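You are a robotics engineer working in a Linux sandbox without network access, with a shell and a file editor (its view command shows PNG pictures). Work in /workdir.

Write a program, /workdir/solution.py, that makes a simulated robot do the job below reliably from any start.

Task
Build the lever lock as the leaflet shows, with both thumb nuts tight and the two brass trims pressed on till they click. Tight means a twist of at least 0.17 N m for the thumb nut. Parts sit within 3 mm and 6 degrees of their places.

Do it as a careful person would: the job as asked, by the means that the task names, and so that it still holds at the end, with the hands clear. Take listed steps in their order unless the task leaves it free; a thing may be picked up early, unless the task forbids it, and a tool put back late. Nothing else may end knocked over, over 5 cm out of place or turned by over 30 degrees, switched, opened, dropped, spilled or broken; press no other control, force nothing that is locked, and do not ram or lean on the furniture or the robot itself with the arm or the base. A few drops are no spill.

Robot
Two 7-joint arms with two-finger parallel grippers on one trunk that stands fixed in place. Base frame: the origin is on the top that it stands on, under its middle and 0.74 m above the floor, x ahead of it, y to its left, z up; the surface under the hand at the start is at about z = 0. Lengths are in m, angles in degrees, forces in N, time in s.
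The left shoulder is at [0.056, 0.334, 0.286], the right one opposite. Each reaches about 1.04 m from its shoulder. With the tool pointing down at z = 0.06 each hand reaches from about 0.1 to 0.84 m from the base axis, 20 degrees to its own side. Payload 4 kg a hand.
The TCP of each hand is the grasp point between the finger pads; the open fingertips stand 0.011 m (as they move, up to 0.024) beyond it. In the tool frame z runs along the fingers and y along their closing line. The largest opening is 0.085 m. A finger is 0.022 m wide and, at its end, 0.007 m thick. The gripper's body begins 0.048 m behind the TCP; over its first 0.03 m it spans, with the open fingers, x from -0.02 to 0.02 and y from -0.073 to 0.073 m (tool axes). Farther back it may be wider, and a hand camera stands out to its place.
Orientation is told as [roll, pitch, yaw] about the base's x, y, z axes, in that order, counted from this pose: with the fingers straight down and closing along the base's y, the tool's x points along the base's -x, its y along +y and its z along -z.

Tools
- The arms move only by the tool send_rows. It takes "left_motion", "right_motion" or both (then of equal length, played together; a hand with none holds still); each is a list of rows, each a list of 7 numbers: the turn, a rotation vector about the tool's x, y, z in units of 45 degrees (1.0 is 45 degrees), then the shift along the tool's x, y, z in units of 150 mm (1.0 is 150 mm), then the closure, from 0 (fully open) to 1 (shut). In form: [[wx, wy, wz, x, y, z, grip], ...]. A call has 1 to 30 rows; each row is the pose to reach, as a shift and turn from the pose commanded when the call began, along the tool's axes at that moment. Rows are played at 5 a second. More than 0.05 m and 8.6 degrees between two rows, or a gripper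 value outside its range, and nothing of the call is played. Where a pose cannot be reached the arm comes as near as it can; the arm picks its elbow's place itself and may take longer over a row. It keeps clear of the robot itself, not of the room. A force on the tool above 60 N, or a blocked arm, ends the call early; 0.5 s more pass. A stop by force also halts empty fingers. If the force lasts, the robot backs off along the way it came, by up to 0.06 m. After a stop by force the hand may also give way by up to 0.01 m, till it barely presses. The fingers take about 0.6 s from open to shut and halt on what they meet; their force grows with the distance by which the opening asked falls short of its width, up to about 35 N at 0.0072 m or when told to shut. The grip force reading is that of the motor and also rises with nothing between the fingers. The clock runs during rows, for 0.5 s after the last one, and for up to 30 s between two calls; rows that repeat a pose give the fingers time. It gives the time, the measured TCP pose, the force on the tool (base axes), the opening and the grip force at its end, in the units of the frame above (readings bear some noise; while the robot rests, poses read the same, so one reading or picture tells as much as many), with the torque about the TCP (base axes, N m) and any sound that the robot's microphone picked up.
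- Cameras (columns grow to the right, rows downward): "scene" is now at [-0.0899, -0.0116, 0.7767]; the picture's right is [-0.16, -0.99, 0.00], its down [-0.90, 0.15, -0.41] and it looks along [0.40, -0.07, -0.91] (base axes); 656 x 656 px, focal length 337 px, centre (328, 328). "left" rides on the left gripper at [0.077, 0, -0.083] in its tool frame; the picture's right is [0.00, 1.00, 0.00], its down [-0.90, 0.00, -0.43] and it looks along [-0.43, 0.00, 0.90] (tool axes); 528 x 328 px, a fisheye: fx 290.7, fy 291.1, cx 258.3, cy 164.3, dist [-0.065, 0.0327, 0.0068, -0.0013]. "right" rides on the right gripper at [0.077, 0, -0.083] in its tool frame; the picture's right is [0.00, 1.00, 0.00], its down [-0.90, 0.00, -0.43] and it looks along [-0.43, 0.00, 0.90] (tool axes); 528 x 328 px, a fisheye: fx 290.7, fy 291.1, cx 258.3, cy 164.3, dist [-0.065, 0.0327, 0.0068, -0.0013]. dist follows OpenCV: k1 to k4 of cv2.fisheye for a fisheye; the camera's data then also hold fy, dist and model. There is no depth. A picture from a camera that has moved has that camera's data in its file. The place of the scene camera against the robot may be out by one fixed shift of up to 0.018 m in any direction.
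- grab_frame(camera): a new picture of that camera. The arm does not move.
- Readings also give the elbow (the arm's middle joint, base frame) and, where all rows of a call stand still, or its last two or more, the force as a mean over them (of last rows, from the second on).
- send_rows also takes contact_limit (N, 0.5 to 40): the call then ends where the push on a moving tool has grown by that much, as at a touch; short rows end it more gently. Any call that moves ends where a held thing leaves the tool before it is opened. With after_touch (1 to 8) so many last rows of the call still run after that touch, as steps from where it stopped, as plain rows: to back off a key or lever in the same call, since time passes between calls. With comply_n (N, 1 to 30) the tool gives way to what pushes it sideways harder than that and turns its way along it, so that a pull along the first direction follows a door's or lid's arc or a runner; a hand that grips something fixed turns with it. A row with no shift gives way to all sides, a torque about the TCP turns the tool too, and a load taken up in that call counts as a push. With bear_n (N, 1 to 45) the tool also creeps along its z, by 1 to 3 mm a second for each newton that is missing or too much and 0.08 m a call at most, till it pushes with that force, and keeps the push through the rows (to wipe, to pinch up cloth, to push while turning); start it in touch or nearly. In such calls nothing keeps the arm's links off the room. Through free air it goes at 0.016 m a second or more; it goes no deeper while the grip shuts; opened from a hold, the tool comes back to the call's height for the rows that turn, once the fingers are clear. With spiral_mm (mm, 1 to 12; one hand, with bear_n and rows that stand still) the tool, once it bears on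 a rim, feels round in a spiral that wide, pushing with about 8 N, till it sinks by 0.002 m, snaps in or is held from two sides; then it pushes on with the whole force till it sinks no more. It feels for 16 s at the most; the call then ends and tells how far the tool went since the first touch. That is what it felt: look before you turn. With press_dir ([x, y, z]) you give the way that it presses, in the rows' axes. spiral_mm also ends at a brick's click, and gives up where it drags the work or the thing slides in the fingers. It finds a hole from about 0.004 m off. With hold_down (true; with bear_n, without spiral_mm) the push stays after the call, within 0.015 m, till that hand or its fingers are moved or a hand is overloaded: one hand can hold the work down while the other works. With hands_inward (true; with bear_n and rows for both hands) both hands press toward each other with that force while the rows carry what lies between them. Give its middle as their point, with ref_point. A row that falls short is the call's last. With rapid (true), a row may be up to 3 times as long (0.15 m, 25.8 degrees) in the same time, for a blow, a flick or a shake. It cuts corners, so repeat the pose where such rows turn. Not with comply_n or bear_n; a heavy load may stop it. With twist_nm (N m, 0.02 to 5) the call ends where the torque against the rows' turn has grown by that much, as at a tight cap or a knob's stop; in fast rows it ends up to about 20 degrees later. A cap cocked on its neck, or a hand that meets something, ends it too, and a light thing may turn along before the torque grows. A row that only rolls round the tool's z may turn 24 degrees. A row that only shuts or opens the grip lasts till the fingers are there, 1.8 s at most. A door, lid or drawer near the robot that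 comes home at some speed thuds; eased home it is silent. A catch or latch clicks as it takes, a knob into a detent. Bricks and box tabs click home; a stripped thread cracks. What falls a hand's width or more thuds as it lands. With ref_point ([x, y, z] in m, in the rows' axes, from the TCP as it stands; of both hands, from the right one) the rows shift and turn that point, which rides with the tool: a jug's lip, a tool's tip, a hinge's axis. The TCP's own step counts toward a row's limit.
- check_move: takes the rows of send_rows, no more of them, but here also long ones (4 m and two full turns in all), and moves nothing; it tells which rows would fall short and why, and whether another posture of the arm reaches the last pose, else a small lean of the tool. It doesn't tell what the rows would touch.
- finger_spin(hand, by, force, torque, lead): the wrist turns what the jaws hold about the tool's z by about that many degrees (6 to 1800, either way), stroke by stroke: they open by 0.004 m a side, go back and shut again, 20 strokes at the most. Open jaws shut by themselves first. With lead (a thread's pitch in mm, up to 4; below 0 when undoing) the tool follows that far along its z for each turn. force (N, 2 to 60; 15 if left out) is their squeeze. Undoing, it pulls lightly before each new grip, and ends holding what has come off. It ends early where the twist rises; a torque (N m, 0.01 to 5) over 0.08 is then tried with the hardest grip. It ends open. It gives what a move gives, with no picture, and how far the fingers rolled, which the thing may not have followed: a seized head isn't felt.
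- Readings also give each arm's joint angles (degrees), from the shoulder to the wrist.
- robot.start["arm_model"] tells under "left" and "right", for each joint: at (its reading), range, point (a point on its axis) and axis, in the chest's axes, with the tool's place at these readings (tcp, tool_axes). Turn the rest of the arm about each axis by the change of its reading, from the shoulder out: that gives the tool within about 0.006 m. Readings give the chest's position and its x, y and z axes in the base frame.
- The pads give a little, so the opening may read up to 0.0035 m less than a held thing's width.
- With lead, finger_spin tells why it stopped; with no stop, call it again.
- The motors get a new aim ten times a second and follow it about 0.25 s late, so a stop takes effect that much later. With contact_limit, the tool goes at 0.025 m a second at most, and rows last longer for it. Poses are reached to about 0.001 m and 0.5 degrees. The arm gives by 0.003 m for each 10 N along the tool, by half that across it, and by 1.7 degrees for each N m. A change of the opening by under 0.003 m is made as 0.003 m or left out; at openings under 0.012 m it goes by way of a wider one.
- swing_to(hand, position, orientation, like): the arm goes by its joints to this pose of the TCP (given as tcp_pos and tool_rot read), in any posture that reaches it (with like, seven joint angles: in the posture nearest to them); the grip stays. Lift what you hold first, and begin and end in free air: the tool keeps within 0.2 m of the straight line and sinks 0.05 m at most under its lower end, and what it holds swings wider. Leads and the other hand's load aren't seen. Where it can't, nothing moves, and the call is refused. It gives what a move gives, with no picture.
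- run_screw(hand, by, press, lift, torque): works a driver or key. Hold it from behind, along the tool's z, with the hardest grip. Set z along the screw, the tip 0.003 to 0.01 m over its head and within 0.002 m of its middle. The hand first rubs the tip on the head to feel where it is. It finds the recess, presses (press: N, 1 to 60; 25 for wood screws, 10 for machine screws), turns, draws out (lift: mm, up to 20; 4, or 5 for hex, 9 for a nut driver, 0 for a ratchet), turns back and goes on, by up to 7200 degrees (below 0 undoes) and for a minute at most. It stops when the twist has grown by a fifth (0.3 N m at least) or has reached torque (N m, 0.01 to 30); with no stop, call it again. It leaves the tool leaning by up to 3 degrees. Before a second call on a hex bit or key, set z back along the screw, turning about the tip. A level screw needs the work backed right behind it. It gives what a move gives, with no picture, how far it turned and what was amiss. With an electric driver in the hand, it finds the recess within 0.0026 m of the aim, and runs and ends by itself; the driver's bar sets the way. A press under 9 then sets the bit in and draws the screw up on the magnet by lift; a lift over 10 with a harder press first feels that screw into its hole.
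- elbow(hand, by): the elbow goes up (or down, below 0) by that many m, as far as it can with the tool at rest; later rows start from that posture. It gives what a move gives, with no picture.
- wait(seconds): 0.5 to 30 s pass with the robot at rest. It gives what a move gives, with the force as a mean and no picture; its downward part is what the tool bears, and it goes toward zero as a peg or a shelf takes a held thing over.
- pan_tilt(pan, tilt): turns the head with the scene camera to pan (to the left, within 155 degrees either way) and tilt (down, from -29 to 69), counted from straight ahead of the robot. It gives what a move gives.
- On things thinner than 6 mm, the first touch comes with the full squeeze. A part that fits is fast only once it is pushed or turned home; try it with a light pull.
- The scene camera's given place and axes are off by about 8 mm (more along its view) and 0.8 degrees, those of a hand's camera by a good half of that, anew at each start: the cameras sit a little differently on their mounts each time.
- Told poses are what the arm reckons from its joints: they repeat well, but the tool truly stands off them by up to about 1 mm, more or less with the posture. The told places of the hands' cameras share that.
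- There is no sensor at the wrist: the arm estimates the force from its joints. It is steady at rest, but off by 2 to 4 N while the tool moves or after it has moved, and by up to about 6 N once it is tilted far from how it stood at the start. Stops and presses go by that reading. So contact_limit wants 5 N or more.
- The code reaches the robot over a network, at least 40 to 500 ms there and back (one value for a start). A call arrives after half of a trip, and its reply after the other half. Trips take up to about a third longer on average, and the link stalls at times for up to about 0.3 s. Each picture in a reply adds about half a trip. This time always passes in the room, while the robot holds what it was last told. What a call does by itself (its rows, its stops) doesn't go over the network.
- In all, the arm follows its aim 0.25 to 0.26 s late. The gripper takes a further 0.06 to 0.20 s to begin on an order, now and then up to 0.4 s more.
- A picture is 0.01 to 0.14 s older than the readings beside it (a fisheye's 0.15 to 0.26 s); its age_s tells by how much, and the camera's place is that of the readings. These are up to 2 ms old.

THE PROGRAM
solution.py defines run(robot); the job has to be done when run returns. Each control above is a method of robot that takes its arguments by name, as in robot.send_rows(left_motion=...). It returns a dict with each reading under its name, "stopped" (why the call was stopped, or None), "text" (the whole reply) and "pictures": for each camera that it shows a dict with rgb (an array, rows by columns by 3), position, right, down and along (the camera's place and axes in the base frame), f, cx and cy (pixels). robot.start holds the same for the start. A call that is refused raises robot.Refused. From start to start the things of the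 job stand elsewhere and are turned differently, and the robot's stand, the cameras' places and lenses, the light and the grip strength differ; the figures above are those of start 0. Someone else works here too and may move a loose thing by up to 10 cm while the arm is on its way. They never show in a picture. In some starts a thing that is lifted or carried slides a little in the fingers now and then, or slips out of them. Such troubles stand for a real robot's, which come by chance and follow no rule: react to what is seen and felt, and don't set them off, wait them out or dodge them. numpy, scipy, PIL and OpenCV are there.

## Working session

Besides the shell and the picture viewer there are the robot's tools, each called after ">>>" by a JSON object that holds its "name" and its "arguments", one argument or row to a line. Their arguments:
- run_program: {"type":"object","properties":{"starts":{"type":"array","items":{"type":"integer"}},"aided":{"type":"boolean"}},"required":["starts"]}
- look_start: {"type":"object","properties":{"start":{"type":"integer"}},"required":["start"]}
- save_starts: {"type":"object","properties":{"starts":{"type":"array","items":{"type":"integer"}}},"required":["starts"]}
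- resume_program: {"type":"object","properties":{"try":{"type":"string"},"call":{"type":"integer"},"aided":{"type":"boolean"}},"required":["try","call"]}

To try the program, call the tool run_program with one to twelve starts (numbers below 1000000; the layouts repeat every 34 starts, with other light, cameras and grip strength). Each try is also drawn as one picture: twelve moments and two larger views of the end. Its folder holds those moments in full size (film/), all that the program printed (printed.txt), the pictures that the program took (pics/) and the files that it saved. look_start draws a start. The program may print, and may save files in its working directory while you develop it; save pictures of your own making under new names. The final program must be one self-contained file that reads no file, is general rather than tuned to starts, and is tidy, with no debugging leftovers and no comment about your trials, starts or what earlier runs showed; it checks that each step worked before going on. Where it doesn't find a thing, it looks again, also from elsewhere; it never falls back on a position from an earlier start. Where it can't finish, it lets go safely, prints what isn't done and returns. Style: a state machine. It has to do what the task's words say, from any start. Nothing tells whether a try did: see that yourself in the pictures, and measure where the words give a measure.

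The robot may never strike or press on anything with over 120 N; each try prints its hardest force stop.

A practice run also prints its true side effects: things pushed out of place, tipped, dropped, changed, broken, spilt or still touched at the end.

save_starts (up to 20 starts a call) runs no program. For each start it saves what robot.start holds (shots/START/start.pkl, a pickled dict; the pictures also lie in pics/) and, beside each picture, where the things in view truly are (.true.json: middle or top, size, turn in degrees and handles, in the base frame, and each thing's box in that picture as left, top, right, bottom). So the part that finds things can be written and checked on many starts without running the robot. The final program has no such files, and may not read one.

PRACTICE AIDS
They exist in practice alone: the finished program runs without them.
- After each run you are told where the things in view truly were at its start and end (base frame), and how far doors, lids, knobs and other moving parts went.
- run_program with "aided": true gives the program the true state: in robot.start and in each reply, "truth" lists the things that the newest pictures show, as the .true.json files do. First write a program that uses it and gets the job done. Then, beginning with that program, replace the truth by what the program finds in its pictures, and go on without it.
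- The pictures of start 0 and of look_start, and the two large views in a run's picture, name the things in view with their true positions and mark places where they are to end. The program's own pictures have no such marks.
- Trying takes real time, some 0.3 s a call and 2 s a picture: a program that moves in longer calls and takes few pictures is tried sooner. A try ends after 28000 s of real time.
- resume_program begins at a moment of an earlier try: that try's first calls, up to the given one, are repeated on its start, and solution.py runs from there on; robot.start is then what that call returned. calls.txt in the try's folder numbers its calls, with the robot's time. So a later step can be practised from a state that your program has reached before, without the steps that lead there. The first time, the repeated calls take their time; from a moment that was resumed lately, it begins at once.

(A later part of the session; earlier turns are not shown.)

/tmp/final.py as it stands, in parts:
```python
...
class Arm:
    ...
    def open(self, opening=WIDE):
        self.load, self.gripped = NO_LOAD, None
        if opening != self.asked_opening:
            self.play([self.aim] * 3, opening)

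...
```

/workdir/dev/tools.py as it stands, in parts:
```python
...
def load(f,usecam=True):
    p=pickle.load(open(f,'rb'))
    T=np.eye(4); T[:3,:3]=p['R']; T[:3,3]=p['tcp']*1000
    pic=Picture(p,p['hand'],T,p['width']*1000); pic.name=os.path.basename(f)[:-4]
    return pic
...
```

```bash
cd /workdir; cat src/40_finding.py
```

```text
# ----------------------------------------------------------------------------------------------
# Finding things in pictures
# ----------------------------------------------------------------------------------------------

def case_guesses(picture):
    """Poses at which the picture may show the case, the likeliest first."""
    tiles = np.array(list(itertools.product(range(-100, 900, 130), range(-900, 950, 130), [0])), float)
    tiles = tiles[picture.inside(picture.project(tiles), 10)]
    found = [match(picture, CASE_OUTLINE, [planar(*tile, yaw) for yaw in range(0, 180, 6)], 75)[0] for tile in tiles]
    guesses = []
    for _, pose in sorted(found, key=lambda item: -item[0])[:5]:
        for flip in (0, 180):
            near = match(picture, CASE, [pose @ turn(z=flip + yaw) for yaw in (-3, 0, 3)], 12)[0][1]
            near = fit([picture], CASE, near, [10, 10, 3, 0, 0, 10])
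            guesses.append((agreement(picture, CASE, near) + 0.15 * paper_behind(picture, near), near))
    return sorted(guesses, key=lambda item: -item[0])


def paper_behind(picture, case):
    """How bright the picture is where the leaflet stands behind a case in this pose, from 0 to 1."""
    x, z = np.meshgrid(np.linspace(-180, 180, 19), np.linspace(10, 150, 8))
    pixels = picture.project(apply(case, np.dstack([x, LEAFLET_FOOT + z * np.tan(LEAFLET_SLOPE), z])))
    return float(np.median(picture.sample(pixels).min(2))) / 255


def locate(picture, shape, poses, radius, tint=None, others=(), step=10.0, tries=3):
    """The likeliest few poses of a thing that lies within `radius` of one of these, which are `step` degrees apart."""
    found = []
    for score, pose in match(picture, shape, poses, radius, tint)[:tries]:
        if score < 0.45 and len(poses) > 1 and tint is not None:
            break
        middle = apply(pose, shape.points.mean(0))
        about = [planar(*middle, yaw) @ shift(*-middle) @ pose for yaw in np.array([-0.4, -0.2, 0, 0.2, 0.4]) * step]
        pose = match(picture, shape, about, 6, tint)[0][1] if step else pose
        found.append(fit([picture], shape, pose, [2, 2, 0, 0, 0, 3], shift(*middle), others))
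    return found


def large_things(picture, shape):
    """Poses at which a large flat thing may lie anywhere in the picture."""
    rough = match(picture.levelled(2.5), shape, [planar(*picture.eye[:2], 0, yaw) for yaw in range(0, 360, 5)], 330)
    return [locate(picture, shape, [pose @ turn(z=flip) for flip in (0, 180)], 20, step=8, tries=1)[0] for _, pose in rough[:2]]


def patches(picture, colour, taken=0):
    """Points on the bench where the picture shows patches of this colour outside the `taken` pixels, the clearest first."""
    thinnest = np.ones([int({"coil": 3, "steel": 7}.get(colour, 4) / picture.grain) + 1] * 2)
    smooth = cv2.GaussianBlur(cv2.morphologyEx(picture.tint(colour) * (1 - taken), cv2.MORPH_OPEN, thinnest), (0, 0), 3 / picture.grain)
    rows, columns = np.nonzero((smooth == cv2.dilate(smooth, np.ones((5, 5)))) & (smooth > 0.25))
    order = np.argsort(-smooth[rows, columns])
    points = picture.on_plane(np.c_[columns, rows][order].astype(float), 12)
    return spaced(points[length(points - picture.eye) < 480], 18)


def lying_keys(picture, heights):
    """Points at which the picture may show the key lying flat at one of these heights, the likeliest first."""
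    poses = [planar(*picture.eye[:2], z, yaw) @ rest for z in heights for rest in KEY.rests for yaw in range(0, 360, 8)]
    return spaced([apply(pose, KEY.middle) for _, pose in match(picture.levelled(1.5), KEY.shape, poses, 200)], 25)


def meet(pictures, kind, pose, radius):
    """Slides the part over each picture and puts it where the lines of sight meet; gives a score and that pose."""
    middle, scores, points = apply(pose, kind.shape.points.mean(0)), [], []
    for picture in pictures:
        score, moved = (match(picture, kind.shape, [pose], radius, picture.tint(kind.colour)) or [(0, pose)])[0]
        scores.append(score)
        points.append(middle + (moved - pose)[:3, 3])
    rays = unit(np.array(points) - [picture.eye for picture in pictures])
    across = 1.002 * np.eye(3) - rays[:, None] * rays[..., None]
    point = np.linalg.solve(across.sum(0), np.einsum("nij,nj->i", across, points))
    miss = length(np.einsum("nij,nj->ni", across, point - points)).max()
    return np.mean(scores) - 0.04 * max(0, miss - 1), shift(*(point - middle)) @ pose


def attitudes(pictures, kind, point, radius, count):
    """The likeliest poses of a part that lies anyhow near the point: each on one of its sides, and tilted to fit best."""
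    sides = [planar(*point, yaw) @ side @ shift(*-kind.middle) for side in kind.sides
             for yaw in np.arange(0, 360 / (kind.turns if abs(side[2, 2]) > 0.9 else 1), np.clip(400 / kind.radius, 8, 20))]
    begun = []
    for _, pose in sorted((meet(pictures, kind, pose, radius) for pose in sides), key=lambda item: -item[0]):
        if len(begun) < count and all(apart(pose @ twin, old)[1] > 35 for old in begun for twin in kind.twins):
            begun.append(pose)
            best = meet(pictures, kind, pose, 5)
            for angle, axis in itertools.product((22, 14, 8), np.eye(3)):
                tilted = (best[1] @ kind.turned(*axis * way) for way in (angle, -angle))
                best = max(best, *(meet(pictures, kind, pose, 4) for pose in tilted), key=lambda item: item[0])
            yield pose, best[1]


def settled(kind, pose, relief):
    """The pose near this one in which the part lies lowest on the relief."""
    middle = apply(pose, kind.middle)
    tilts = Rotation.from_rotvec(grid(np.arange(-12, 13), np.arange(-12, 13), 0), degrees=True)
    points = (apply(pose, kind.shape.points[::2]) - middle) @ tilts.as_matrix().transpose(0, 2, 1)
    sinks = relief.headroom(points * (0.93, 0.93, 1) + middle)
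    best = np.argmax(sinks - 0.3 * tilts.magnitude())
    return shift(*middle - sinks[best] * UP) @ turn(*tilts[best].as_rotvec(degrees=True)) @ shift(*-middle) @ pose


def likeness(picture, kind, pose, others=()):
    """How well the picture bears out a part in this pose, by its edges and its colour: 0 to 1."""
    shown = picture.shows(apply(pose, kind.shape.points[::4]), others).mean()
    edges = agreement(picture, kind.shape, pose, others)
    if kind in BOARDS:
        top = np.dstack(np.meshgrid(*np.linspace(kind.shape.low, kind.shape.high, 12)[1:-1, :2].T, BOARD))
        red, _, blue = np.moveaxis(picture.sample(picture.project(apply(pose, top))), 2, 0)
        edges *= np.interp(np.mean(red > 1.25 * blue), (0.2, 0.5), (0.5, 1.05))
    if shown < 0.3 or kind.colour is None:
        return (1.5 if kind is KEY else 1.3) * edges * min(1.0, 0.2 + shown)
    body, tint = picture.silhouette(kind.shape, pose), picture.tint(kind.colour)
    rim = int(2 * picture.focal[0] / length(pose[:3, 3] - picture.eye)) + 1
    around = cv2.dilate(body, None, iterations=2 * rim) > cv2.dilate(body, None, iterations=rim // 2)
    colour = tint[body > 0].mean() - (0.5 if kind is FOLLOWER else 1) * tint[around].mean()
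    return float(colour if kind is SPRING else (edges + colour) / 2) * min(1.0, 0.2 + shown)


def mottling(picture, pose):
    """How unevenly the top of a nut in this pose is lit; 0 if that face is not in sight."""
    points = np.concatenate([np.c_[arc(0, 0, radius), np.full(36, 13)] for radius in np.linspace(5, 9.2, 7)])
    points = points[picture.shows(apply(pose, points), [(NUT.shape, pose)])]
    if len(points) < 100:
        return 0.0
    light = np.log(picture.sample(picture.project(apply(pose, points))).mean(1) + 20)
    x, y, _ = points.T
    terms = np.c_[np.ones(len(x)), x, y, x * x - y * y, x * y]
    return np.std(light - terms @ np.linalg.lstsq(terms, light, rcond=None)[0])


def evidence(pictures, kind, pose, others):
    """How well the pictures bear out a part in this pose. Either way up a nut has much the same outline, but its top is plain."""
    worth = np.mean([likeness(picture, kind, pose, others) for picture in pictures])
    if kind is NUT and len(pictures) > 1 and tilt_of(pose) < 45:
        worth -= np.interp(max(mottling(picture, pose) for picture in pictures), (0.012, 0.035), (0, 0.25))
    return worth


def either_side_up(pictures, kind, pose, others):
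    """Of a lever in this pose and the same turned over, the pose whose notch and gate the pictures bear out."""
    over = kind.turned(x=180)
    marked = cdist(kind.shape.points, apply(over, kind.shape.points)).min(1) > 0.75
    poses = pose, fit(pictures, kind.shape, pose @ over, [1, 1, 0.3, 1, 1, 2], shift(*apply(pose, kind.middle)), others)
    return max(poses, key=lambda pose: sum(agreement(picture, kind.shape, pose, others, marked) for picture in pictures))


def see_case(picture, guess, radius, others=(), shape=CASE):
    """The case's pose in the picture, sought within `radius` of the guess, and how well it fits."""
    if radius:
        yaws = np.arange(-(radius // 6), radius // 6 + 1) * 2
        guess = match(picture, CASE, [guess @ turn(z=yaw) for yaw in yaws], radius)[0][1]
    for spread in ([5, 5, 3, 0.5, 0.5, 3], [2, 2, 1, 0.3, 0.3, 1]):
        guess = fit([picture], shape, guess, spread, others=others)
    return guess, agreement(picture, shape, guess, others)


def see_spindle(pictures, held):
    """How far the held knob is turned from this pose, by the tip of its square spindle in these pictures.

    The spindle mirrors its surroundings: its faces, the edge between them and the ground have other colours in each."""
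    first, pose = pictures[0], pictures[0].tool @ held
    if not first.shows(apply(pose, [(0, 0, 0), (0, 0, 3)]), [(KNOB_HEAD, pose)]).all():
        return 0.0
    near, head = (cv2.dilate(first.silhouette(shape, pose), None, iterations=margin)
                  for shape, margin in ((KNOB_SPINDLE, 3), (KNOB_HEAD, 2)))
    pixels, axis = np.argwhere(near > head)[:, ::-1], 10 * pose[:3, 2]
    light = np.hstack([(picture.image[near > head] / picture.image[near > head].mean()) ** 1.6 for picture in pictures])

    def misfit(values):
        yaw, across, down, swell, sharpness = values
        tip = apply(pose @ turn(z=yaw), KNOB_SPINDLE.solids[0][0][0])
        tip = np.roll(tip, 1 - np.argmin(length(tip - first.eye)), 0)[:3]
        corners = first.project(np.r_[tip[:1] + axis, tip, tip[:0:-1] + axis]) + (across, down)
        normals = unit(corners[1:] - corners[[0, 1, 2, 3, 2]])[:, ::-1] * (-1, 1)
        beyond = np.tanh(np.exp(sharpness) * (pixels @ normals.T - np.sum(corners[1:] * normals, 1) - swell * (np.arange(5) < 4)))
        body = np.prod((1 - beyond[:, :4]) / 2, 1, keepdims=True)
        terms = np.c_[(1 - body) * np.c_[np.ones(len(pixels)), pixels - corners[2]], body * beyond[:, 4:] ** np.arange(3)]
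        return np.r_[(light - terms @ np.linalg.lstsq(terms, light, rcond=None)[0]).ravel(), 0.15 * values[3:]]

    fits = (least_squares(misfit, [yaw, 0, 0, 0, 0], x_scale=[5, 1, 1, 1, 1], loss="soft_l1", f_scale=0.04, max_nfev=25)
            for yaw in (-30, -8, 8, 30))
    return wrap(min(fits, key=lambda result: result.cost).x[0], 90)


def see_held(picture, kind, held, trust):
    """The pose, in the tool's axes, of a part that was last known to be held in the given one.

    A pose to which it may have slid must fit better by `trust`. The key shows too little of itself to tell."""
    grip, before = picture.tool @ shift(z=tip_depth(picture.opening) - 5), picture.tool @ held
    guesses = [before] if kind is KEY else [before, *slides(picture, kind.shape, before, grip)]
    fits = [fit([picture], kind.shape, guess, [1, 0.4, 0.7, 0.5, 1, 2], grip) for guess in guesses]
    worths = [likeness(picture, kind, pose) + trust * (rank == 0) for rank, pose in enumerate(fits)]
    note("held", np.array(worths))
    pose = fits[np.argmax(worths)]
    if kind is KNOB:
        pose = pose @ turn(z=yaw_of(inverse(pose) @ before))
    return inverse(picture.tool) @ pose


class Part:
    """A part as it was last seen, from where, and how sure that sighting is.

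    One that has `strayed` need not rest in its usual way; `views` are the close pictures taken of it where it lies."""

    def __init__(self, kind, pose, worth=1.0, eye=None, strayed=False):
        self.kind, self.pose, self.worth, self.strayed, self.views = kind, pose, worth, strayed, []
        self.eye = self.middle + 200 * UP if eye is None else eye

    @property
    def distance(self):
        return length(self.eye - self.middle)

    def seated(self, height):
        """The pose on the same line of sight in which the part rests at this height."""
        ray = self.eye - self.middle
        return shift(*ray * (height - apply(self.pose, self.kind.shape.points)[:, 2].min()) / ray[2]) @ self.pose

    @property
    def middle(self):
        return apply(self.pose, self.kind.middle)

    @property
    def points(self):
        return apply(self.pose, self.kind.shape.points[::3])

    def covers(self, picture, point):
        """Whether the picture shows this part where it would show the point."""
        return Delaunay(picture.project(self.points)).find_simplex(picture.project(point)) >= 0

    def overlaps(self, other):
        gap = length(self.middle - other.middle)
        if self.strayed or other.strayed:
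            return self.kind is other.kind and gap < self.kind.radius
        if gap > self.kind.radius + other.kind.radius or (self.kind in BOARDS) != (other.kind in BOARDS):
            return False
        return any(np.mean(Delaunay(a.points[:, :2]).find_simplex(b.points[:, :2]) >= 0) > 0.2
                   for a, b in ((self, other), (other, self)))


class Bench:
    """What is known of the bench: the case with the parts fitted so far, the boards and the loose parts."""

    SURE, DOUBTFUL = 0.55, 0.3

    def __init__(self, case, room):
        self.case, self.room = case, room
        self.fitted, self.loose, self.refuted, self.strayed = [], [], [], None

    @property
    def wanted(self):
        return BOARDS + [kind for kind, _ in STEPS[len(self.fitted):]]

    def of_kind(self, *kinds):
        return [part for part in self.loose if part.kind in kinds]

    def missing(self):
        """The kinds of which not all parts have been seen for sure."""
        sure = [part.kind for part in self.loose if part.worth > self.SURE]
        return [kind for kind in dict.fromkeys(self.wanted) if sure.count(kind) < self.wanted.count(kind)]

    def lock(self):
        """The case and the fitted parts, as shapes with their poses."""
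        return [(CASE, self.case), *((kind.shape, pose) for kind, pose in self.fitted_in_place())]

    def fitted_in_place(self):
        return [(kind, self.case @ place) for kind, place in self.fitted]

    def assembly(self):
        return Assembly([(CASE, np.eye(4)), *((kind.shape, place) for kind, place in self.fitted)])

    def spots(self):
        """A grid of points over the part of the bench where parts may lie."""
        spots = apply(self.case, grid(range(-480, 401, 30), range(-330, 391, 30), 8))
        return spots[(self.room.workplace(spots) > 10) & (self.room.robot(spots) > 10)]

    def things(self, without=None):
        """The lock and the loose parts, as shapes with their poses."""
        return self.lock() + [(part.kind.shape, part.pose) for part in self.loose if part is not without]

    def ours(self, points):
        """Which points lie on this kit's share of the bench."""
        x, y, _ = np.moveaxis(apply(self.room.back, points), -1, 0)
        return (x > -500) & (x < 410) & (y > -365) & (self.room.workplace(points) > -5) & (self.room.robot(points) > 0)

    def in_case(self, points):
        return np.all(np.abs(apply(inverse(self.case), points)[..., :2]) < (85, 73), -1)

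    def support(self, kind, eye, point):
        """The heights at which a part seen from the eye in line with the point may rest, the likeliest first."""
        for board in self.of_kind(*BOARDS):
            top, shape = 2 * BOARD if board.kind is LEVER_BOARD and kind in LEVERS else BOARD, board.kind.shape
            share = (top + kind.middle[2] - point[2]) / (eye[2] - point[2])
            local = apply(inverse(board.pose), point + (eye - point) * share)
            inside = min(*(local - shape.low)[:2], *(shape.high - local)[:2])
            if inside > -4:
                return [top] if inside > 4 else [top, 0]
        return [0]

    def share_shown(self, picture, part):
        points = part.points[::5]
        tall = [(other.kind.shape, other.pose) for other in self.of_kind(KEY, KNOB) if other is not part]
        return np.mean(picture.shows(points, [(CASE, self.case), *tall]) & self.room.in_sight(picture.eye, points, picture.balls))

    def rate(self, picture, kind, pose):
        part = Part(kind, pose, 0.0, picture.eye)
        if self.ours(part.points).mean() > 0.6 and self.in_case(part.points).mean() < 0.3:
            clear = self.room.in_sight(picture.eye, part.points[::5], picture.balls).mean()
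            part.worth = likeness(picture, kind, pose, [(CASE, self.case)]) * (1 + clear) / 2
        return part

    def track(self, picture, part):
        """The part as the picture shows it, if it has hardly moved."""
        kind = part.kind
        if kind is KEY and tilt_of(part.pose) < 20 and self.of_kind(KEY_BOARD):
            pose = self.of_kind(KEY_BOARD)[0].pose @ KEY_STAND
            return self.rate(picture, KEY, fit([picture], KEY.shape, pose, [0.5, 0.5, 0, 0, 0, 1]))
        pose = locate(picture, kind.shape, [part.pose], 6, picture.tint(kind.colour), [(CASE, self.case)], step=8 if kind.radius > 30 else 20)[0]
        return self.rate(picture, kind, pose)

    def recognise(self, picture, kind, point):
        """The part of this kind that best explains the patch at the point."""
        found = [Part(kind, np.eye(4), 0.0)]
        for height, (rank, rest) in itertools.product(self.support(kind, picture.eye, point), enumerate(kind.rests)):
            turns = kind.turns if abs(rest[2, 2]) > 0.99 else 1
            yaws = np.arange(0, 360 / turns, 15 if kind.radius < 25 else 10) if turns < ROUND else [0]
            middle = picture.on_plane(picture.project(point), height + apply(rest, kind.middle)[2])
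            poses = [planar(*middle[:2], height, yaw) @ rest for yaw in yaws]
            for pose in locate(picture, kind.shape, poses, kind.radius, picture.tint(kind.colour), [(CASE, self.case)],
                               step=12 * (turns < ROUND), tries=2):
                found.append(self.rate(picture, kind, pose))
                found[-1].worth -= 0.05 * (rank > 0)
        return max(found, key=lambda part: part.worth)

    def measure(self, picture, part):
        """The part as this close picture shows it, together with the earlier ones if it has not moved since."""
        now = self.track(picture, part)
        if part.kind.colour:
            anew = self.recognise(picture, part.kind, part.middle)
            now = anew if anew.worth > now.worth + 0.02 else now
        now.views = [picture, *(part.views if length(now.middle - part.middle) < 6 else [])]
        if len(now.views) > 1:
            now.pose = fit(now.views, part.kind.shape, now.pose, [2, 2, 0, 0, 0, 3], shift(*now.middle), [(CASE, self.case)])
        return now

    def confirm(self, picture, part):
        """The part, whose pose is well known, as this picture shows it."""
        pose = fit([picture], part.kind.shape, part.pose, [1.5, 1.5, 0, 0, 0, 2], shift(*part.middle), self.lock())
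        return Part(part.kind, pose, likeness(picture, part.kind, pose, self.lock()))

    def work_out(self, pictures, kind, point, radius, count=6, without=None):
        """The part that best explains what the pictures show near the point, if it may lie anyhow and on anything."""
        things = self.lock() + [(part.kind.shape, part.pose) for part in self.loose
                                if part.worth > self.SURE and not part.strayed and part is not without]
        relief, found = Relief(point, things), []

        def weigh(pose, at_rest):
            for spread in [[2, 2, 0.3, 0, 0, 4]] if at_rest else [[3, 3, 3, 6, 6, 6]] * 2:
                pose = fit(pictures, kind.shape, pose, spread, shift(*apply(pose, kind.middle)), things)
            if kind is SPRING:
                pose = pose @ kind.turned(x=-np.degrees(np.arctan2(pose[2, 1], pose[2, 2])))
            part = Part(kind, pose, 0.06 * at_rest - 0.04 * (kind.tilt(pose) > 140), pictures[-1].eye, strayed=True)
            sunk, gap = np.mean(relief.headroom(part.points[:, None]) < -2), relief.headroom(part.points, 1.5)
            part.worth += evidence(pictures, kind, pose, things)
            part.worth -= 0.8 * sunk + np.clip(0.015 * (gap - 2), 0, 0.25) + np.mean(~self.ours(part.points))
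            found.append(part)

        def weigh_both(plain, tilted):
            weigh(tilted, False)
            for pose in (plain, found[-1].pose):
                weigh(meet(pictures[:1], kind, settled(kind, pose, relief), 6)[1], True)

        for poses in attitudes(pictures, kind, point, radius, count):
            weigh_both(*poses)
        if kind is KEY:
            weigh_both(*[max(found, key=lambda part: part.worth).pose @ turn(z=180)] * 2)
        return max(found, key=lambda part: part.worth)

    def identify(self, pictures, part):
        """The part as these close pictures show it: as it was thought to lie, or anyhow near there or at a lead.

        The key stands only in a hole, and then shows so little that it is taken to be there until the fingers miss it."""
        kind, pose, lock = part.kind, part.pose, self.lock()
        if kind is KEY and tilt_of(pose) < 45:
            for hole in self.case @ dict(STEPS)[KEY], *(board.pose @ KEY_STAND for board in self.of_kind(KEY_BOARD)):
                if length((hole - pose)[:2, 3]) < 12 and not self.refutals(standing := Part(KEY, hole, strayed=True)):
                    return standing
            pose = level(pose, pose[2, 3]) @ KEY.rests[0]
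        pose = fit(pictures, kind.shape, pose, [2, 2, 0, 0, 0, 4], shift(*apply(pose, kind.middle)), lock)
        found = [Part(kind, pose, evidence(pictures, kind, pose, lock), pictures[-1].eye, strayed=True)]
        for point in spaced([part.middle, *itertools.islice(self.leads(pictures[0], kind), 4)], 25):
            found.append(self.work_out(pictures, kind, point, 22, without=part))
            if max(sighting.worth for sighting in found) > (0.8 if kind is KEY else 0.65):
                break
        note("identify", np.array([sighting.worth for sighting in found]))
        best = max(found, key=lambda sighting: sighting.worth - 0.15 * self.refutals(sighting))
        if kind in LEVERS:
            best.pose = either_side_up(pictures, kind, best.pose, lock)
        return best

    def sits(self, pictures, kind, place):
        """The pose, in the case's axes, in which the pictures show the part in its place; None if they do not."""
        others, found = self.lock(), []
        for picture in pictures:
            case, _ = see_case(picture, self.case, 0, [(kind.shape, self.case @ place)], self.assembly())
            pose = fit([picture], kind.shape, case @ place, [1.5, 1.5, 0.5, 0.5, 0.5, 3], others=others)
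            worth = agreement(picture, kind.shape, pose, others) + likeness(picture, kind, pose, others)
            note("sits", worth, (inverse(case @ place) @ pose)[:3, 3], rotation_vector(inverse(case @ place) @ pose))
            show(picture, [(self.assembly(), case), (kind.shape, pose)])
            found.append((worth, level(inverse(case) @ pose, place[2, 3])))
        worth, pose = max(found, key=lambda item: item[0])
        least = 1.15 if kind in (*LEVERS, *TRIMS, COVER) else 0.75
        return pose if worth > least and np.all(apart(pose, place) < (2.6, 5)) else None

    def leads(self, picture, kind):
        """Points at which the picture may show a part of this kind that has strayed, the likeliest first."""
        if kind is COVER:
            points = [apply(pose, kind.middle) for pose in large_things(picture, kind.shape)]
        elif kind is KEY:
            points = lying_keys(picture, (2, LID + 3))[:6]
        else:
            known = self.fitted_in_place() + [(part.kind, part.pose) for part in self.loose if part.worth > self.SURE]
            alike = {"brass": "yellow", "yellow": "brass"}.get(kind.colour), kind.colour
            masks = [picture.silhouette(other.shape, pose) for other, pose in known if other.colour and other.colour in alike]
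            taken = cv2.dilate(np.max([0 * picture.rgb[..., 0], *masks], 0), None, iterations=3)
            points = patches(picture, kind.colour, taken)
        for point in points:
            ray = picture.on_plane(picture.project(point), np.arange(80.0, 5, -2)[:, None])
            point = ray[np.argmax(np.r_[Relief(point, self.things()).headroom(ray[:-1, None]) < 6, True])]
            if self.ours(point) and self.room.in_sight(picture.eye, point[None], picture.balls) and picture.shows(point[None]):
                yield point

    def search(self, picture, kinds):
        """Adds the parts of these kinds that the picture shows in places not yet accounted for."""
        for kind in kinds:
            if kind is KEY and self.of_kind(KEY_BOARD):
                self.add([self.track(picture, Part(KEY, KEY_STAND))])
            if kind is self.strayed:
                self.add([self.work_out([picture], kind, point, min(kind.radius, 40), 3)
                          for point in itertools.islice(self.leads(picture, kind), 5)])
            if kind.colour is None and kind is not KEY:
                self.add([self.rate(picture, kind, pose) for pose in large_things(picture, kind.shape)])
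        for colour in COLOURS:
            if any(kind.colour == colour for kind in kinds):
                alike = [kind for kind in dict.fromkeys(self.wanted) if kind.colour == colour]
                points = patches(picture, colour)
                points = points[self.ours(points) & ~self.in_case(points) & picture.shows(points, [(CASE, self.case)])]
                for point in points[self.room.in_sight(picture.eye, points, picture.balls)][:12]:
                    sure = [part for part in self.loose if part.worth > self.SURE and part.kind not in BOARDS]
                    if not any(part.covers(picture, point) for part in sure):
                        self.add([self.recognise(picture, kind, point) for kind in alike])

    def add(self, sightings):
        """Keeps the surest sightings that do not overlap, as many of each kind as are wanted."""
        for part in sightings:
            part.strayed = part.kind is self.strayed
        sightings, self.loose = self.loose + sightings, []
        for part in sorted(sightings, key=lambda part: -part.worth):
            room = self.wanted.count(part.kind) > len(self.of_kind(part.kind))
            if room and part.worth > self.DOUBTFUL + 0.25 * self.refutals(part) and not any(map(part.overlaps, self.loose)):
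                self.loose.append(part)

    def refutals(self, part):
        """How often a sighting like this one has proved false."""
        return sum((old.kind, old.strayed) == (part.kind, part.strayed) and length(old.middle - part.middle) < 15
                   for old in self.refuted)

    def replace(self, part, *parts):
        self.loose = [*parts, *(other for other in self.loose if other is not part)]

    def refute(self, part):
        """Forgets a part that is not where it was thought to be."""
        self.replace(part)
        self.refuted.append(part)

    def observe(self, picture, known=None):
        """Checks the known parts that the picture shows, but for the `known` one, and looks for the missing ones."""
        for part in sorted(self.loose, key=lambda part: part.kind not in BOARDS):
            distance = length(part.middle - picture.eye)
            steady = part is known or part.strayed
            if not steady and distance < max(part.distance, 260) and self.share_shown(picture, part) > 0.85:
                now = self.track(picture, part)
                if now.worth > min(part.worth, self.SURE) and now.distance < part.distance + 40:
                    part.pose, part.worth, part.eye = now.pose, now.worth, now.eye
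                elif now.worth < self.DOUBTFUL + 0.1:
                    part.worth = min(part.worth, self.DOUBTFUL + 0.01)
        sought = []
        while kinds := [kind for kind in self.missing() if kind not in sought]:
            self.search(picture, kinds)
            sought += kinds
        for part in self.loose:
            heights = self.support(part.kind, part.eye, part.middle)
            steady = part is known or part.strayed or part.kind in BOARDS
            if not steady and all(length(part.seated(z) - part.pose).max() > 1 for z in heights):
                part.pose = part.seated(heights[0])
```

```bash
cd /workdir; python - <<'E'
import pickle, numpy as np
for k in range(34):
    o=pickle.load(open(f'/tmp/bench_old/{k}.pkl','rb')); n=pickle.load(open(f'dev/bench/{k}.pkl','rb'))
    do={}; dn={}
    for nm,p,w,d in o['loose']: do.setdefault(nm,[]).append((p,w))
    for nm,p,w,d in n['loose']: dn.setdefault(nm,[]).append((p,w))
    out=[]
    for nm in set(do)|set(dn):
        a=do.get(nm,[]); b=dn.get(nm,[])
        if len(a)!=len(b): out.append((nm,len(a),len(b))); continue
        if len(a)==1:
            d=np.linalg.norm(a[0][0][:3,3]-b[0][0][:3,3])
            if d>2 or abs(a[0][1]-b[0][1])>0.08: out.append((nm,round(d,1),round(a[0][1],2),round(b[0][1],2)))
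    y=(round(do['yellow lever'][0][1],2),round(dn['yellow lever'][0][1],2))
    print(k,y,out)
E
ls -la /tmp/bench_old | head -5; sed -n 1,60p src/30_pictures.py
```

```text
0 (np.float64(0.84), np.float64(0.55)) [('yellow lever', np.float64(57.1), np.float64(0.84), np.float64(0.55))]
1 (np.float64(0.81), np.float64(0.82)) []
2 (np.float64(0.82), np.float64(0.82)) []
3 (np.float64(0.78), np.float64(0.76)) []
4 (np.float64(0.76), np.float64(0.76)) []
5 (np.float64(0.77), np.float64(0.77)) [('follower', np.float64(0.0), np.float64(0.6), np.float64(0.69))]
6 (np.float64(0.76), np.float64(0.76)) []
7 (np.float64(0.77), np.float64(0.77)) []
8 (np.float64(0.77), np.float64(0.77)) []
9 (np.float64(0.76), np.float64(0.76)) []
10 (np.float64(0.79), np.float64(0.78)) []
11 (np.float64(0.56), np.float64(0.56)) [('follower', np.float64(0.0), np.float64(0.63), np.float64(0.79))]
12 (np.float64(0.76), np.float64(0.77)) []
13 (np.float64(0.79), np.float64(0.79)) [('follower', np.float64(0.0), np.float64(0.59), np.float64(0.71))]
14 (np.float64(0.76), np.float64(0.76)) []
15 (np.float64(0.81), np.float64(0.79)) []
16 (np.float64(0.8), np.float64(0.8)) []
17 (np.float64(0.79), np.float64(0.79)) []
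18 (np.float64(0.79), np.float64(0.79)) []
19 (np.float64(0.78), np.float64(0.79)) [('follower', np.float64(0.3), np.float64(0.66), np.float64(0.75))]
20 (np.float64(0.72), np.float64(0.72)) [('follower', np.float64(0.0), np.float64(0.56), np.float64(0.66))]
21 (np.float64(0.86), np.float64(0.86)) []
22 (np.float64(0.87), np.float64(0.87)) []
23 (np.float64(0.74), np.float64(0.74)) []
24 (np.float64(0.78), np.float64(0.78)) []
25 (np.float64(0.73), np.float64(0.73)) []
26 (np.float64(0.78), np.float64(0.78)) []
27 (np.float64(0.79), np.float64(0.79)) [('follower', np.float64(0.1), np.float64(0.77), np.float64(0.69))]
28 (np.float64(0.8), np.float64(0.8)) []
29 (np.float64(0.88), np.float64(0.88)) []
30 (np.float64(0.72), np.float64(0.77)) []
31 (np.float64(0.86), np.float64(0.86)) []
32 (np.float64(0.8), np.float64(0.8)) []
33 (np.float64(0.79), np.float64(0.81)) []
total 284
drwxr-xr-x 3 agent agent 4096 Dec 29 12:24 .
drwxrwxrwt 6 root  root  4096 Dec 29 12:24 ..
-rw-r--r-- 1 agent agent 4971 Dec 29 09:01 0.pkl
-rw-r--r-- 1 agent agent 4971 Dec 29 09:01 1.pkl


# ----------------------------------------------------------------------------------------------
# Pictures, and fitting shapes to their edges
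# ----------------------------------------------------------------------------------------------

GAMMA = 2.2

# For each colour: the hue's middle and half-width, where saturation and brightness fade in and out,
# and the contrast with its surroundings that a thing of this colour shows.
COLOURS = {
    "brass": (57, 23, (0.04, 0.09, 2, 3), (25, 50, 300, 301), 0.22),
    "orange": (11, 11, (0.25, 0.38, 2, 3), (70, 110, 300, 301), 0.3),
    "red": (1, 12, (0.5, 0.65, 2, 3), (50, 80, 300, 301), 0.1),
    "blue": (212, 14, (0.55, 0.72, 2, 3), (70, 100, 300, 301), 0.1),
    "yellow": (47, 11, (0.1, 0.55, 2, 3), (70, 110, 300, 301), 0.1),
    "green": (145, 22, (0.4, 0.6, 2, 3), (45, 70, 300, 301), 0.1),
    "purple": (280, 25, (0.3, 0.5, 2, 3), (45, 70, 300, 301), 0.1),
    "white": (0, 360, (-1, 0, 0.2, 0.33), (70, 110, 300, 301), 0.25),
    "steel": (0, 360, (-1, 0, 0.2, 0.36), (40, 70, 300, 301), 0.25),
    "black": (0, 360, (-1, 0, 2, 3), (-1, 0, 85, 135), 0.3),
    "coil": (0, 360, (-1, 0, 0.25, 0.42), (40, 70, 300, 301), 0.18),
}


class Picture:
    """One frame with its camera; `pose` is the camera's place as far as it is known."""

    def __init__(self, data, camera, tool=None, opening=WIDE):
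        self.camera, self.tool, self.opening = camera, tool, opening
        self.fingers = [] if tool is None else [(FINGER, pose) for pose in finger_poses(tool, opening)]
        self.rgb = np.asarray(data["rgb"])
        self.image = self.rgb.astype(np.float32)
        self.focal = np.array([data["f"], data.get("fy", data["f"])], float)
        self.centre = np.array([data["cx"], data["cy"]], float)
        self.fisheye = np.array(data["dist"], float) if data.get("model") == "fisheye" else None
        axes = np.array([data["right"], data["down"], data["along"]], float).T
        self.told = shift(*np.array(data["position"], float) * 1000)
        self.told[:3, :3] = Rotation.from_matrix(axes).as_matrix()
        self.pose = self.told.copy()
        self.balls, self.tints = NO_LOAD, {}

    @property
    def eye(self):
        return self.pose[:3, 3]

    @property
    def grain(self):
        """How many mm of the bench under the camera a pixel spans."""
        return self.eye[2] / self.focal[0]

    def _bend(self, angle):
        k, square = self.fisheye, angle * angle
        return 1 + square * (k[0] + square * (k[1] + square * (k[2] + square * k[3])))

    def pixels(self, local):
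        """Pixels of points given in the camera's axes."""
        if self.fisheye is None:
            return local[..., :2] / np.maximum(local[..., 2:], 1e-3) * self.focal + self.centre
        off = length(local[..., :2]) + 1e-9
```

```bash
cd /workdir; sed -n 60,320p src/30_pictures.py
```

```text
        off = length(local[..., :2]) + 1e-9
        angle = np.minimum(np.arctan2(off, local[..., 2]), 1.5)
        return local[..., :2] * (angle * self._bend(angle) / off)[..., None] * self.focal + self.centre

    def project(self, points):
        return self.pixels(apply(inverse(self.pose), points))

    def inside(self, pixels, border=2):
        size = np.array(self.rgb.shape[1::-1])
        return np.all((pixels >= border) & (pixels <= size - 1 - border), -1)

    def sample(self, pixels):
        flat = pixels.reshape(-1, pixels.shape[-2], 2).astype(np.float32)
        colours = cv2.remap(self.image, flat, None, cv2.INTER_LINEAR, borderMode=cv2.BORDER_REPLICATE)
        return colours.reshape(*pixels.shape[:-1], 3)

    def visible(self, shape, pose, others=()):
        """Indices of the shape's edge points in plain sight, and which of them are outlines."""
        index, outline = shape.visible(apply(inverse(pose), self.eye))
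        shown = self.shows(apply(pose, shape.points[index]), others)
        return index[shown], outline[shown]

    def shows(self, points, others=()):
        """Which points are in the picture and hidden neither by the fingers nor by the other shapes."""
        shown = self.inside(self.project(points), 3)
        shown[shown] = ~hidden_by((*self.fingers, *others), points[shown], self.eye)
        return shown

    def normals(self, points, tangents):
        pixels = self.project(points)
        along = unit(self.project(points + 0.1 * tangents) - pixels)
        return pixels, np.c_[along[:, 1], -along[:, 0]]

    def edges_near(self, pixels, normals, reach):
        """For each pixel, the signed distance to the likeliest edge across it, and its strength."""
        half = int(2 * (2 * reach + 1.5))
        steps = np.arange(-half, half + 1) / 2
        line = pixels[:, None] + normals[:, None] * steps[:, None]
        side = np.c_[-normals[:, 1], normals[:, 0]][:, None]
        colours = (self.sample(line) + self.sample(line + side) + self.sample(line - side)) / 3
        light = 255 * (colours / 255) ** GAMMA
        slope = light[:, 2:] - light[:, :-2] + 0.5 * np.pad(light[:, 4:] - light[:, :-4], ((0, 0), (1, 1), (0, 0)))
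        strength = length(slope) / 2
        before, here, after = strength[:, :-2], strength[:, 1:-1], strength[:, 2:]
        level = colours[:, 2:-2].max(2) + 10
        plain = here * np.sqrt(128 / (level + 20)) / (GAMMA * (level / 255) ** (GAMMA - 1))
        steps = steps[2:-2]
        worth = np.where((here >= before) & (here > after), plain, 0) * np.exp(-0.5 * (steps / reach) ** 2)
        pick = np.arange(len(pixels)), worth.argmax(1)
        a, b, c = before[pick], here[pick], after[pick]
        offset = steps[pick[1]] + 0.25 * (a - c) / np.minimum(a - 2 * b + c, -1e-6)
        return offset, np.where(worth[pick] > 0, plain[pick], 0)

    def edge_field(self):
        """Each pixel's edge direction as a doubled angle, of length 0 (flat) to 1 (a clear edge)."""
        smooth = cv2.GaussianBlur(self.image, (0, 0), 0.6)
        gx, gy = (cv2.Sobel(smooth, cv2.CV_32F, *order, scale=0.125) for order in ((1, 0), (0, 1)))
        xx, yy, xy = (gx * gx).sum(2), (gy * gy).sum(2), (gx * gy).sum(2)
        faint = 0.3 * (smooth.max(2) + 30)
        return np.dstack([xx - yy, 2 * xy]) / (xx + yy + faint)[..., None]

    def tint(self, colour):
        """For each pixel, from 0 to 1, how well it fits a small thing of this colour."""
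        if colour and colour not in self.tints:
            image = self._wires[0] if colour == "coil" else self._smooth
            hue, saturation, value = cv2.split(cv2.cvtColor(image, cv2.COLOR_RGB2HSV))
            middle, width, vivid, bright, stands_out = COLOURS[colour]
            wood = hue[(hue > 15) & (hue < 38) & (saturation > 0.25)]
            if colour == "brass":
                middle += (np.median(wood) if len(wood) > 0.03 * hue.size else 25) - 29
            tint = np.clip(0.5 + (width - np.abs(wrap(hue - middle))) / 5, 0, 1)
            tint *= np.interp(saturation, vivid, (0, 1, 1, 0)) * np.interp(value, bright, (0, 1, 1, 0))
            contrast = np.interp((self._blackness if colour == "black" else self._contrast) / stands_out, (0.5, 1), (0, 1))
            if colour == "coil":
                contrast = np.maximum(self._wires[1], np.interp(self.grain, (0.7, 1), (0, 0.7)) * contrast)
            self.tints[colour] = (tint * contrast).astype(np.float32)
        return self.tints.get(colour)

    def _smooth(self):
        return cv2.GaussianBlur(self.image, (0, 0), 0.7)

    def _contrast(self):
        """How much each pixel differs from the most similar ground near it."""
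        ground = np.log(cv2.medianBlur(self.rgb, 2 * min(int(38 / self.grain), 70) + 1) + np.float32(15))
        own, reach = np.log(self._smooth + 15), int(14 / self.grain)
        return np.min([length(own - np.roll(ground, step, (0, 1))) for step in itertools.product((-reach, reach), repeat=2)], 0)

    def _blackness(self):
        """How much darker and greyer each pixel is than the ground near it."""
        light = self._smooth.mean(2) + 15
        chroma = np.ptp(cv2.GaussianBlur(self.image, (0, 0), 1.0), axis=2) / (self._smooth.max(2) + 15)
        ground_light, ground_chroma = (cv2.resize(percentile_filter(layer[::8, ::8], rank, min(int(11 / self.grain), 20)), light.shape[::-1])
                                       for layer, rank in ((light, 25), (chroma, 40)))
        return 0.7 * np.maximum(np.log(ground_light / light), 0) + 1.5 * np.maximum(ground_chroma - chroma, 0)

    def _wires(self):
        """The colour of fine bright lines, and from 0 to 1 how clearly they alternate with dark ones."""
        reach = int(2.2 / self.grain + 0.9)
        kernel = cv2.getStructuringElement(cv2.MORPH_ELLIPSE, (2 * reach + 1, 2 * reach + 1))
        bright, dark = (cv2.morphologyEx(self.image, way, kernel) for way in (cv2.MORPH_CLOSE, cv2.MORPH_OPEN))
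        above, below = (cv2.GaussianBlur(a.mean(2), (0, 0), 0.6 * reach) for a in (bright - self.image, self.image - dark))
        return bright, np.interp(np.minimum(above, below) / (self.image.mean(2) + 60), (0.018, 0.035), (0, 1))

    def levelled(self, grain):
        """The picture as a coarser camera at the same place would take it looking straight down."""
        half = 160
        level = Picture({"rgb": np.zeros((2 * half, 2 * half, 3), np.uint8), "f": self.eye[2] / grain, "cx": half, "cy": half,
                         "right": (1, 0, 0), "down": (0, -1, 0), "along": -UP, "position": self.eye / 1000}, self.camera)
        pixels = self.project(level.on_plane(np.dstack(np.mgrid[:2 * half, :2 * half][::-1]).astype(float), 0))
        level.image = self.sample(pixels)
        level.edge_field *= self.inside(pixels, 4)[..., None]
        return level

    def silhouette(self, shape, pose, corner=(0, 0), size=None):
        """A mask of the shape, in the whole picture or in a window of it."""
        mask = np.zeros(self.rgb.shape[:2] if size is None else size[::-1], np.uint8)
        for rings, hole in shape.solids:
            rings = np.round((self.project(apply(pose @ inverse(shape.drawn), rings)) - corner) * 16).astype(np.int32)
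            if hole:
                cv2.fillPoly(mask, [rings[-1]], 0, shift=4)
                continue
            ahead = np.roll(rings, -1, 1)
            for polygon in (*rings, *np.stack([rings[:-1], ahead[:-1], ahead[1:], rings[1:]], 2).reshape(-1, 4, 2)):
                cv2.fillPoly(mask, [polygon], 1, shift=4)
        return mask

    def on_plane(self, pixels, z):
        """Where the rays through these pixels meet the level plane at height z."""
        rays = np.concatenate([(pixels - self.centre) / self.focal, np.ones_like(pixels[..., :1])], -1)
        if self.fisheye is not None:
            angle = bent = length(rays[..., :2]) + 1e-9
            for _ in range(6):
                angle = bent / self._bend(angle)
            rays[..., 2] = bent / np.tan(angle)
        rays = rays @ self.pose[:3, :3].T
        return self.eye + rays * (z - self.eye[2]) / np.minimum(rays[..., 2:], -1e-3)


def edge_equations(picture, shape, pose, frame, index, reach):
    """Normal equations for the small motion, in `frame`, that lays the shape's edges on the picture's."""
    points = apply(pose, shape.points[index])
    pixels, normals = picture.normals(points, shape.tangents[index] @ pose[:3, :3].T)
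    offset, strength = picture.edges_near(pixels, normals, reach)
    weight = np.clip(strength / 15, 0, 1) ** 2 / (1 + (offset / (0.4 * reach)) ** 2) ** 2
    pull = np.sum((picture.project(points + 0.01 * frame[:3, :3].T[:, None]) - pixels) * normals, 2).T / 0.01
    slopes = np.c_[pull, np.radians(np.cross(apply(inverse(frame), points), pull))]
    weight *= min(1.0, 150 / len(index)) / (0.5 * reach) ** 2
    return slopes.T @ (slopes * weight[:, None]), slopes.T @ (weight * offset)


def fit(pictures, shape, pose, spread, frame=None, others=(), reaches=(3, 2, 1.4, 1, 1)):
    """Fits the pose to the pictures' edges; it may stray by about `spread` along and round the axes of `frame`."""
    frame = shift(*pose[:3, 3]) if frame is None else frame
    prior = np.diag(1 / np.maximum(spread, 1e-3) ** 2)
    held, total = inverse(frame) @ pose, np.zeros(6)
    for count, reach in enumerate(reaches):
        if count % 3 == 0:
            shown = [picture.visible(shape, pose, others)[0] for picture in pictures]
        matrix, pull = prior.copy(), -prior @ total
        for picture, index in zip(pictures, shown):
            if len(index) > 5:
                more, harder = edge_equations(picture, shape, pose, frame @ shift(*total[:3]), index, reach)
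                matrix, pull = matrix + more, pull + harder
        total += np.linalg.solve(matrix, pull)
        pose = frame @ nudge(total) @ held
    return pose


def agreement(picture, shape, pose, others=(), marked=None):
    """The share of the shape's visible edges, or of the marked ones, that the picture bears out; 0 if too few show."""
    index, outline = picture.visible(shape, pose, others)
    if marked is not None:
        index, outline = index[marked[index]], outline[marked[index]]
    if len(index) < 12:
        return 0.0
    pixels, normals = picture.normals(apply(pose, shape.points[index]), shape.tangents[index] @ pose[:3, :3].T)
    offset, strength = picture.edges_near(pixels, normals, 1.0)
    good = np.clip(strength / 12, 0, 1) * np.exp(-0.5 * (offset / 0.7) ** 2)
    return float(np.average(good, weights=np.where(outline, 1.0, 0.4)))


def doubled(normals):
    return np.c_[normals[:, 0] ** 2 - normals[:, 1] ** 2, 2 * normals[:, 0] * normals[:, 1]]


def match(picture, shape, poses, radius, tint=None):
    """Slides the shape in each pose over the picture, by up to `radius` mm; gives scores and poses, best first.

    `tint` tells for each pixel, from 0 to 1, how well it fits the shape's colour."""
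    layers = picture.edge_field if tint is None else np.dstack([picture.edge_field, tint])
    found = []
    for pose in poses:
        eye = apply(inverse(pose), picture.eye)
        index, outline = shape.visible(eye)
        pixels, normals = picture.normals(apply(pose, shape.points[index]), shape.tangents[index] @ pose[:3, :3].T)
        middle = apply(pose, shape.points.mean(0))
        scale = picture.focal[0] / length(middle - picture.eye)
        slide, rim = int(radius * scale) + 1, max(2, int(2.5 * scale))
        corner = np.floor(pixels.min(0)).astype(int) - rim - 1
        size = np.ceil(pixels.max(0)).astype(int) - corner + rim + 2
        if size.max() > 2 * layers.shape[1]:
            continue
        weights = np.where(outline, 1.0, 0.4)
        template = np.zeros((size[1], size[0], layers.shape[2]), np.float32)
        cells = np.round(pixels - corner).astype(int)
        np.add.at(template[..., :2], (cells[:, 1], cells[:, 0]), doubled(normals) * (weights / weights.sum())[:, None])
        if tint is not None:
            body = picture.silhouette(shape, pose, corner, size)
            around = cv2.dilate(body, np.ones((2 * rim + 1, 2 * rim + 1), np.uint8)) - body
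            template[..., 2] = 0.7 * body / body.sum() - 0.5 * around / around.sum()
        origin = np.float32([[1, 0, slide - corner[0]], [0, 1, slide - corner[1]]])
        window = cv2.warpAffine(layers, origin, tuple(map(int, size + 2 * slide)), flags=cv2.INTER_NEAREST)
        _, score, _, best = cv2.minMaxLoc(cv2.matchTemplate(window, template, cv2.TM_CCORR))
        moved = picture.on_plane(picture.project(middle) + best - slide, middle[2])
        found.append((score, shift(*(moved - middle)) @ pose))
    return sorted(found, key=lambda item: -item[0])


def slides(picture, shape, pose, frame):
    """The likeliest poses of a held thing that may have slid along the pads and turned between them."""
    index, outline = picture.visible(shape, pose)
    if len(index) < 12:
        return []
    index, outline = (column[::len(index) // 200 + 1] for column in (index, outline))
    steps = np.arange(-12, 13) * 0.75
    shifts = np.array(list(itertools.product(steps, [0], steps)))
    found = []
    for angle in range(-24, 25, 3):
        turned = frame @ turn(y=angle) @ inverse(frame) @ pose
        points = apply(turned, shape.points[index])
        _, normals = picture.normals(points, shape.tangents[index] @ turned[:3, :3].T)
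        pixels = picture.project(points + (shifts @ frame[:3, :3].T)[:, None]).astype(np.float32)
        field = cv2.remap(picture.edge_field, pixels, None, cv2.INTER_LINEAR)
        scores = np.average(np.sum(field * doubled(normals), 2), 1, np.where(outline, 1.0, 0.4))
        found.append((scores.max(), shift(*frame[:3, :3] @ shifts[scores.argmax()]) @ turned))
    return [pose for _, pose in sorted(found, key=lambda item: -item[0])[:3]]


def measure_mount(frames, guess=None):
    """The hand camera's place in the tool's axes, from frames that show the wide open pads; and the fit's worth."""
    pictures = [Picture(frame, "hand") for frame in frames]
    camera = DOWN @ CAMERA_MOUNT
    for picture in pictures:
        picture.pose = camera
    if guess is None:
        grid = itertools.product((-6, -2, 2, 6), (-6, -2, 2, 6), range(-15, 16, 2))
        starts = [tool for _, tool in match(pictures[0], PADS, [shift(*camera[:3, :3] @ p) @ DOWN for p in grid], 3)[:5]]
    else:
        starts = [camera @ inverse(guess)]
    fits = []
    for tool in starts:
        roots = [(PAD_ROOTS, tool)]
        tool = fit(pictures, PADS, tool, [5, 5, 5, 1, 1, 1], others=roots, reaches=(3, 2, 2, 1.4, 1, 1, 1, 1, 1))
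        fits.append((np.mean([agreement(picture, PADS, tool, roots) for picture in pictures]), tool))
    worth, tool = max(fits, key=lambda item: item[0])
    return inverse(tool) @ camera, worth
```

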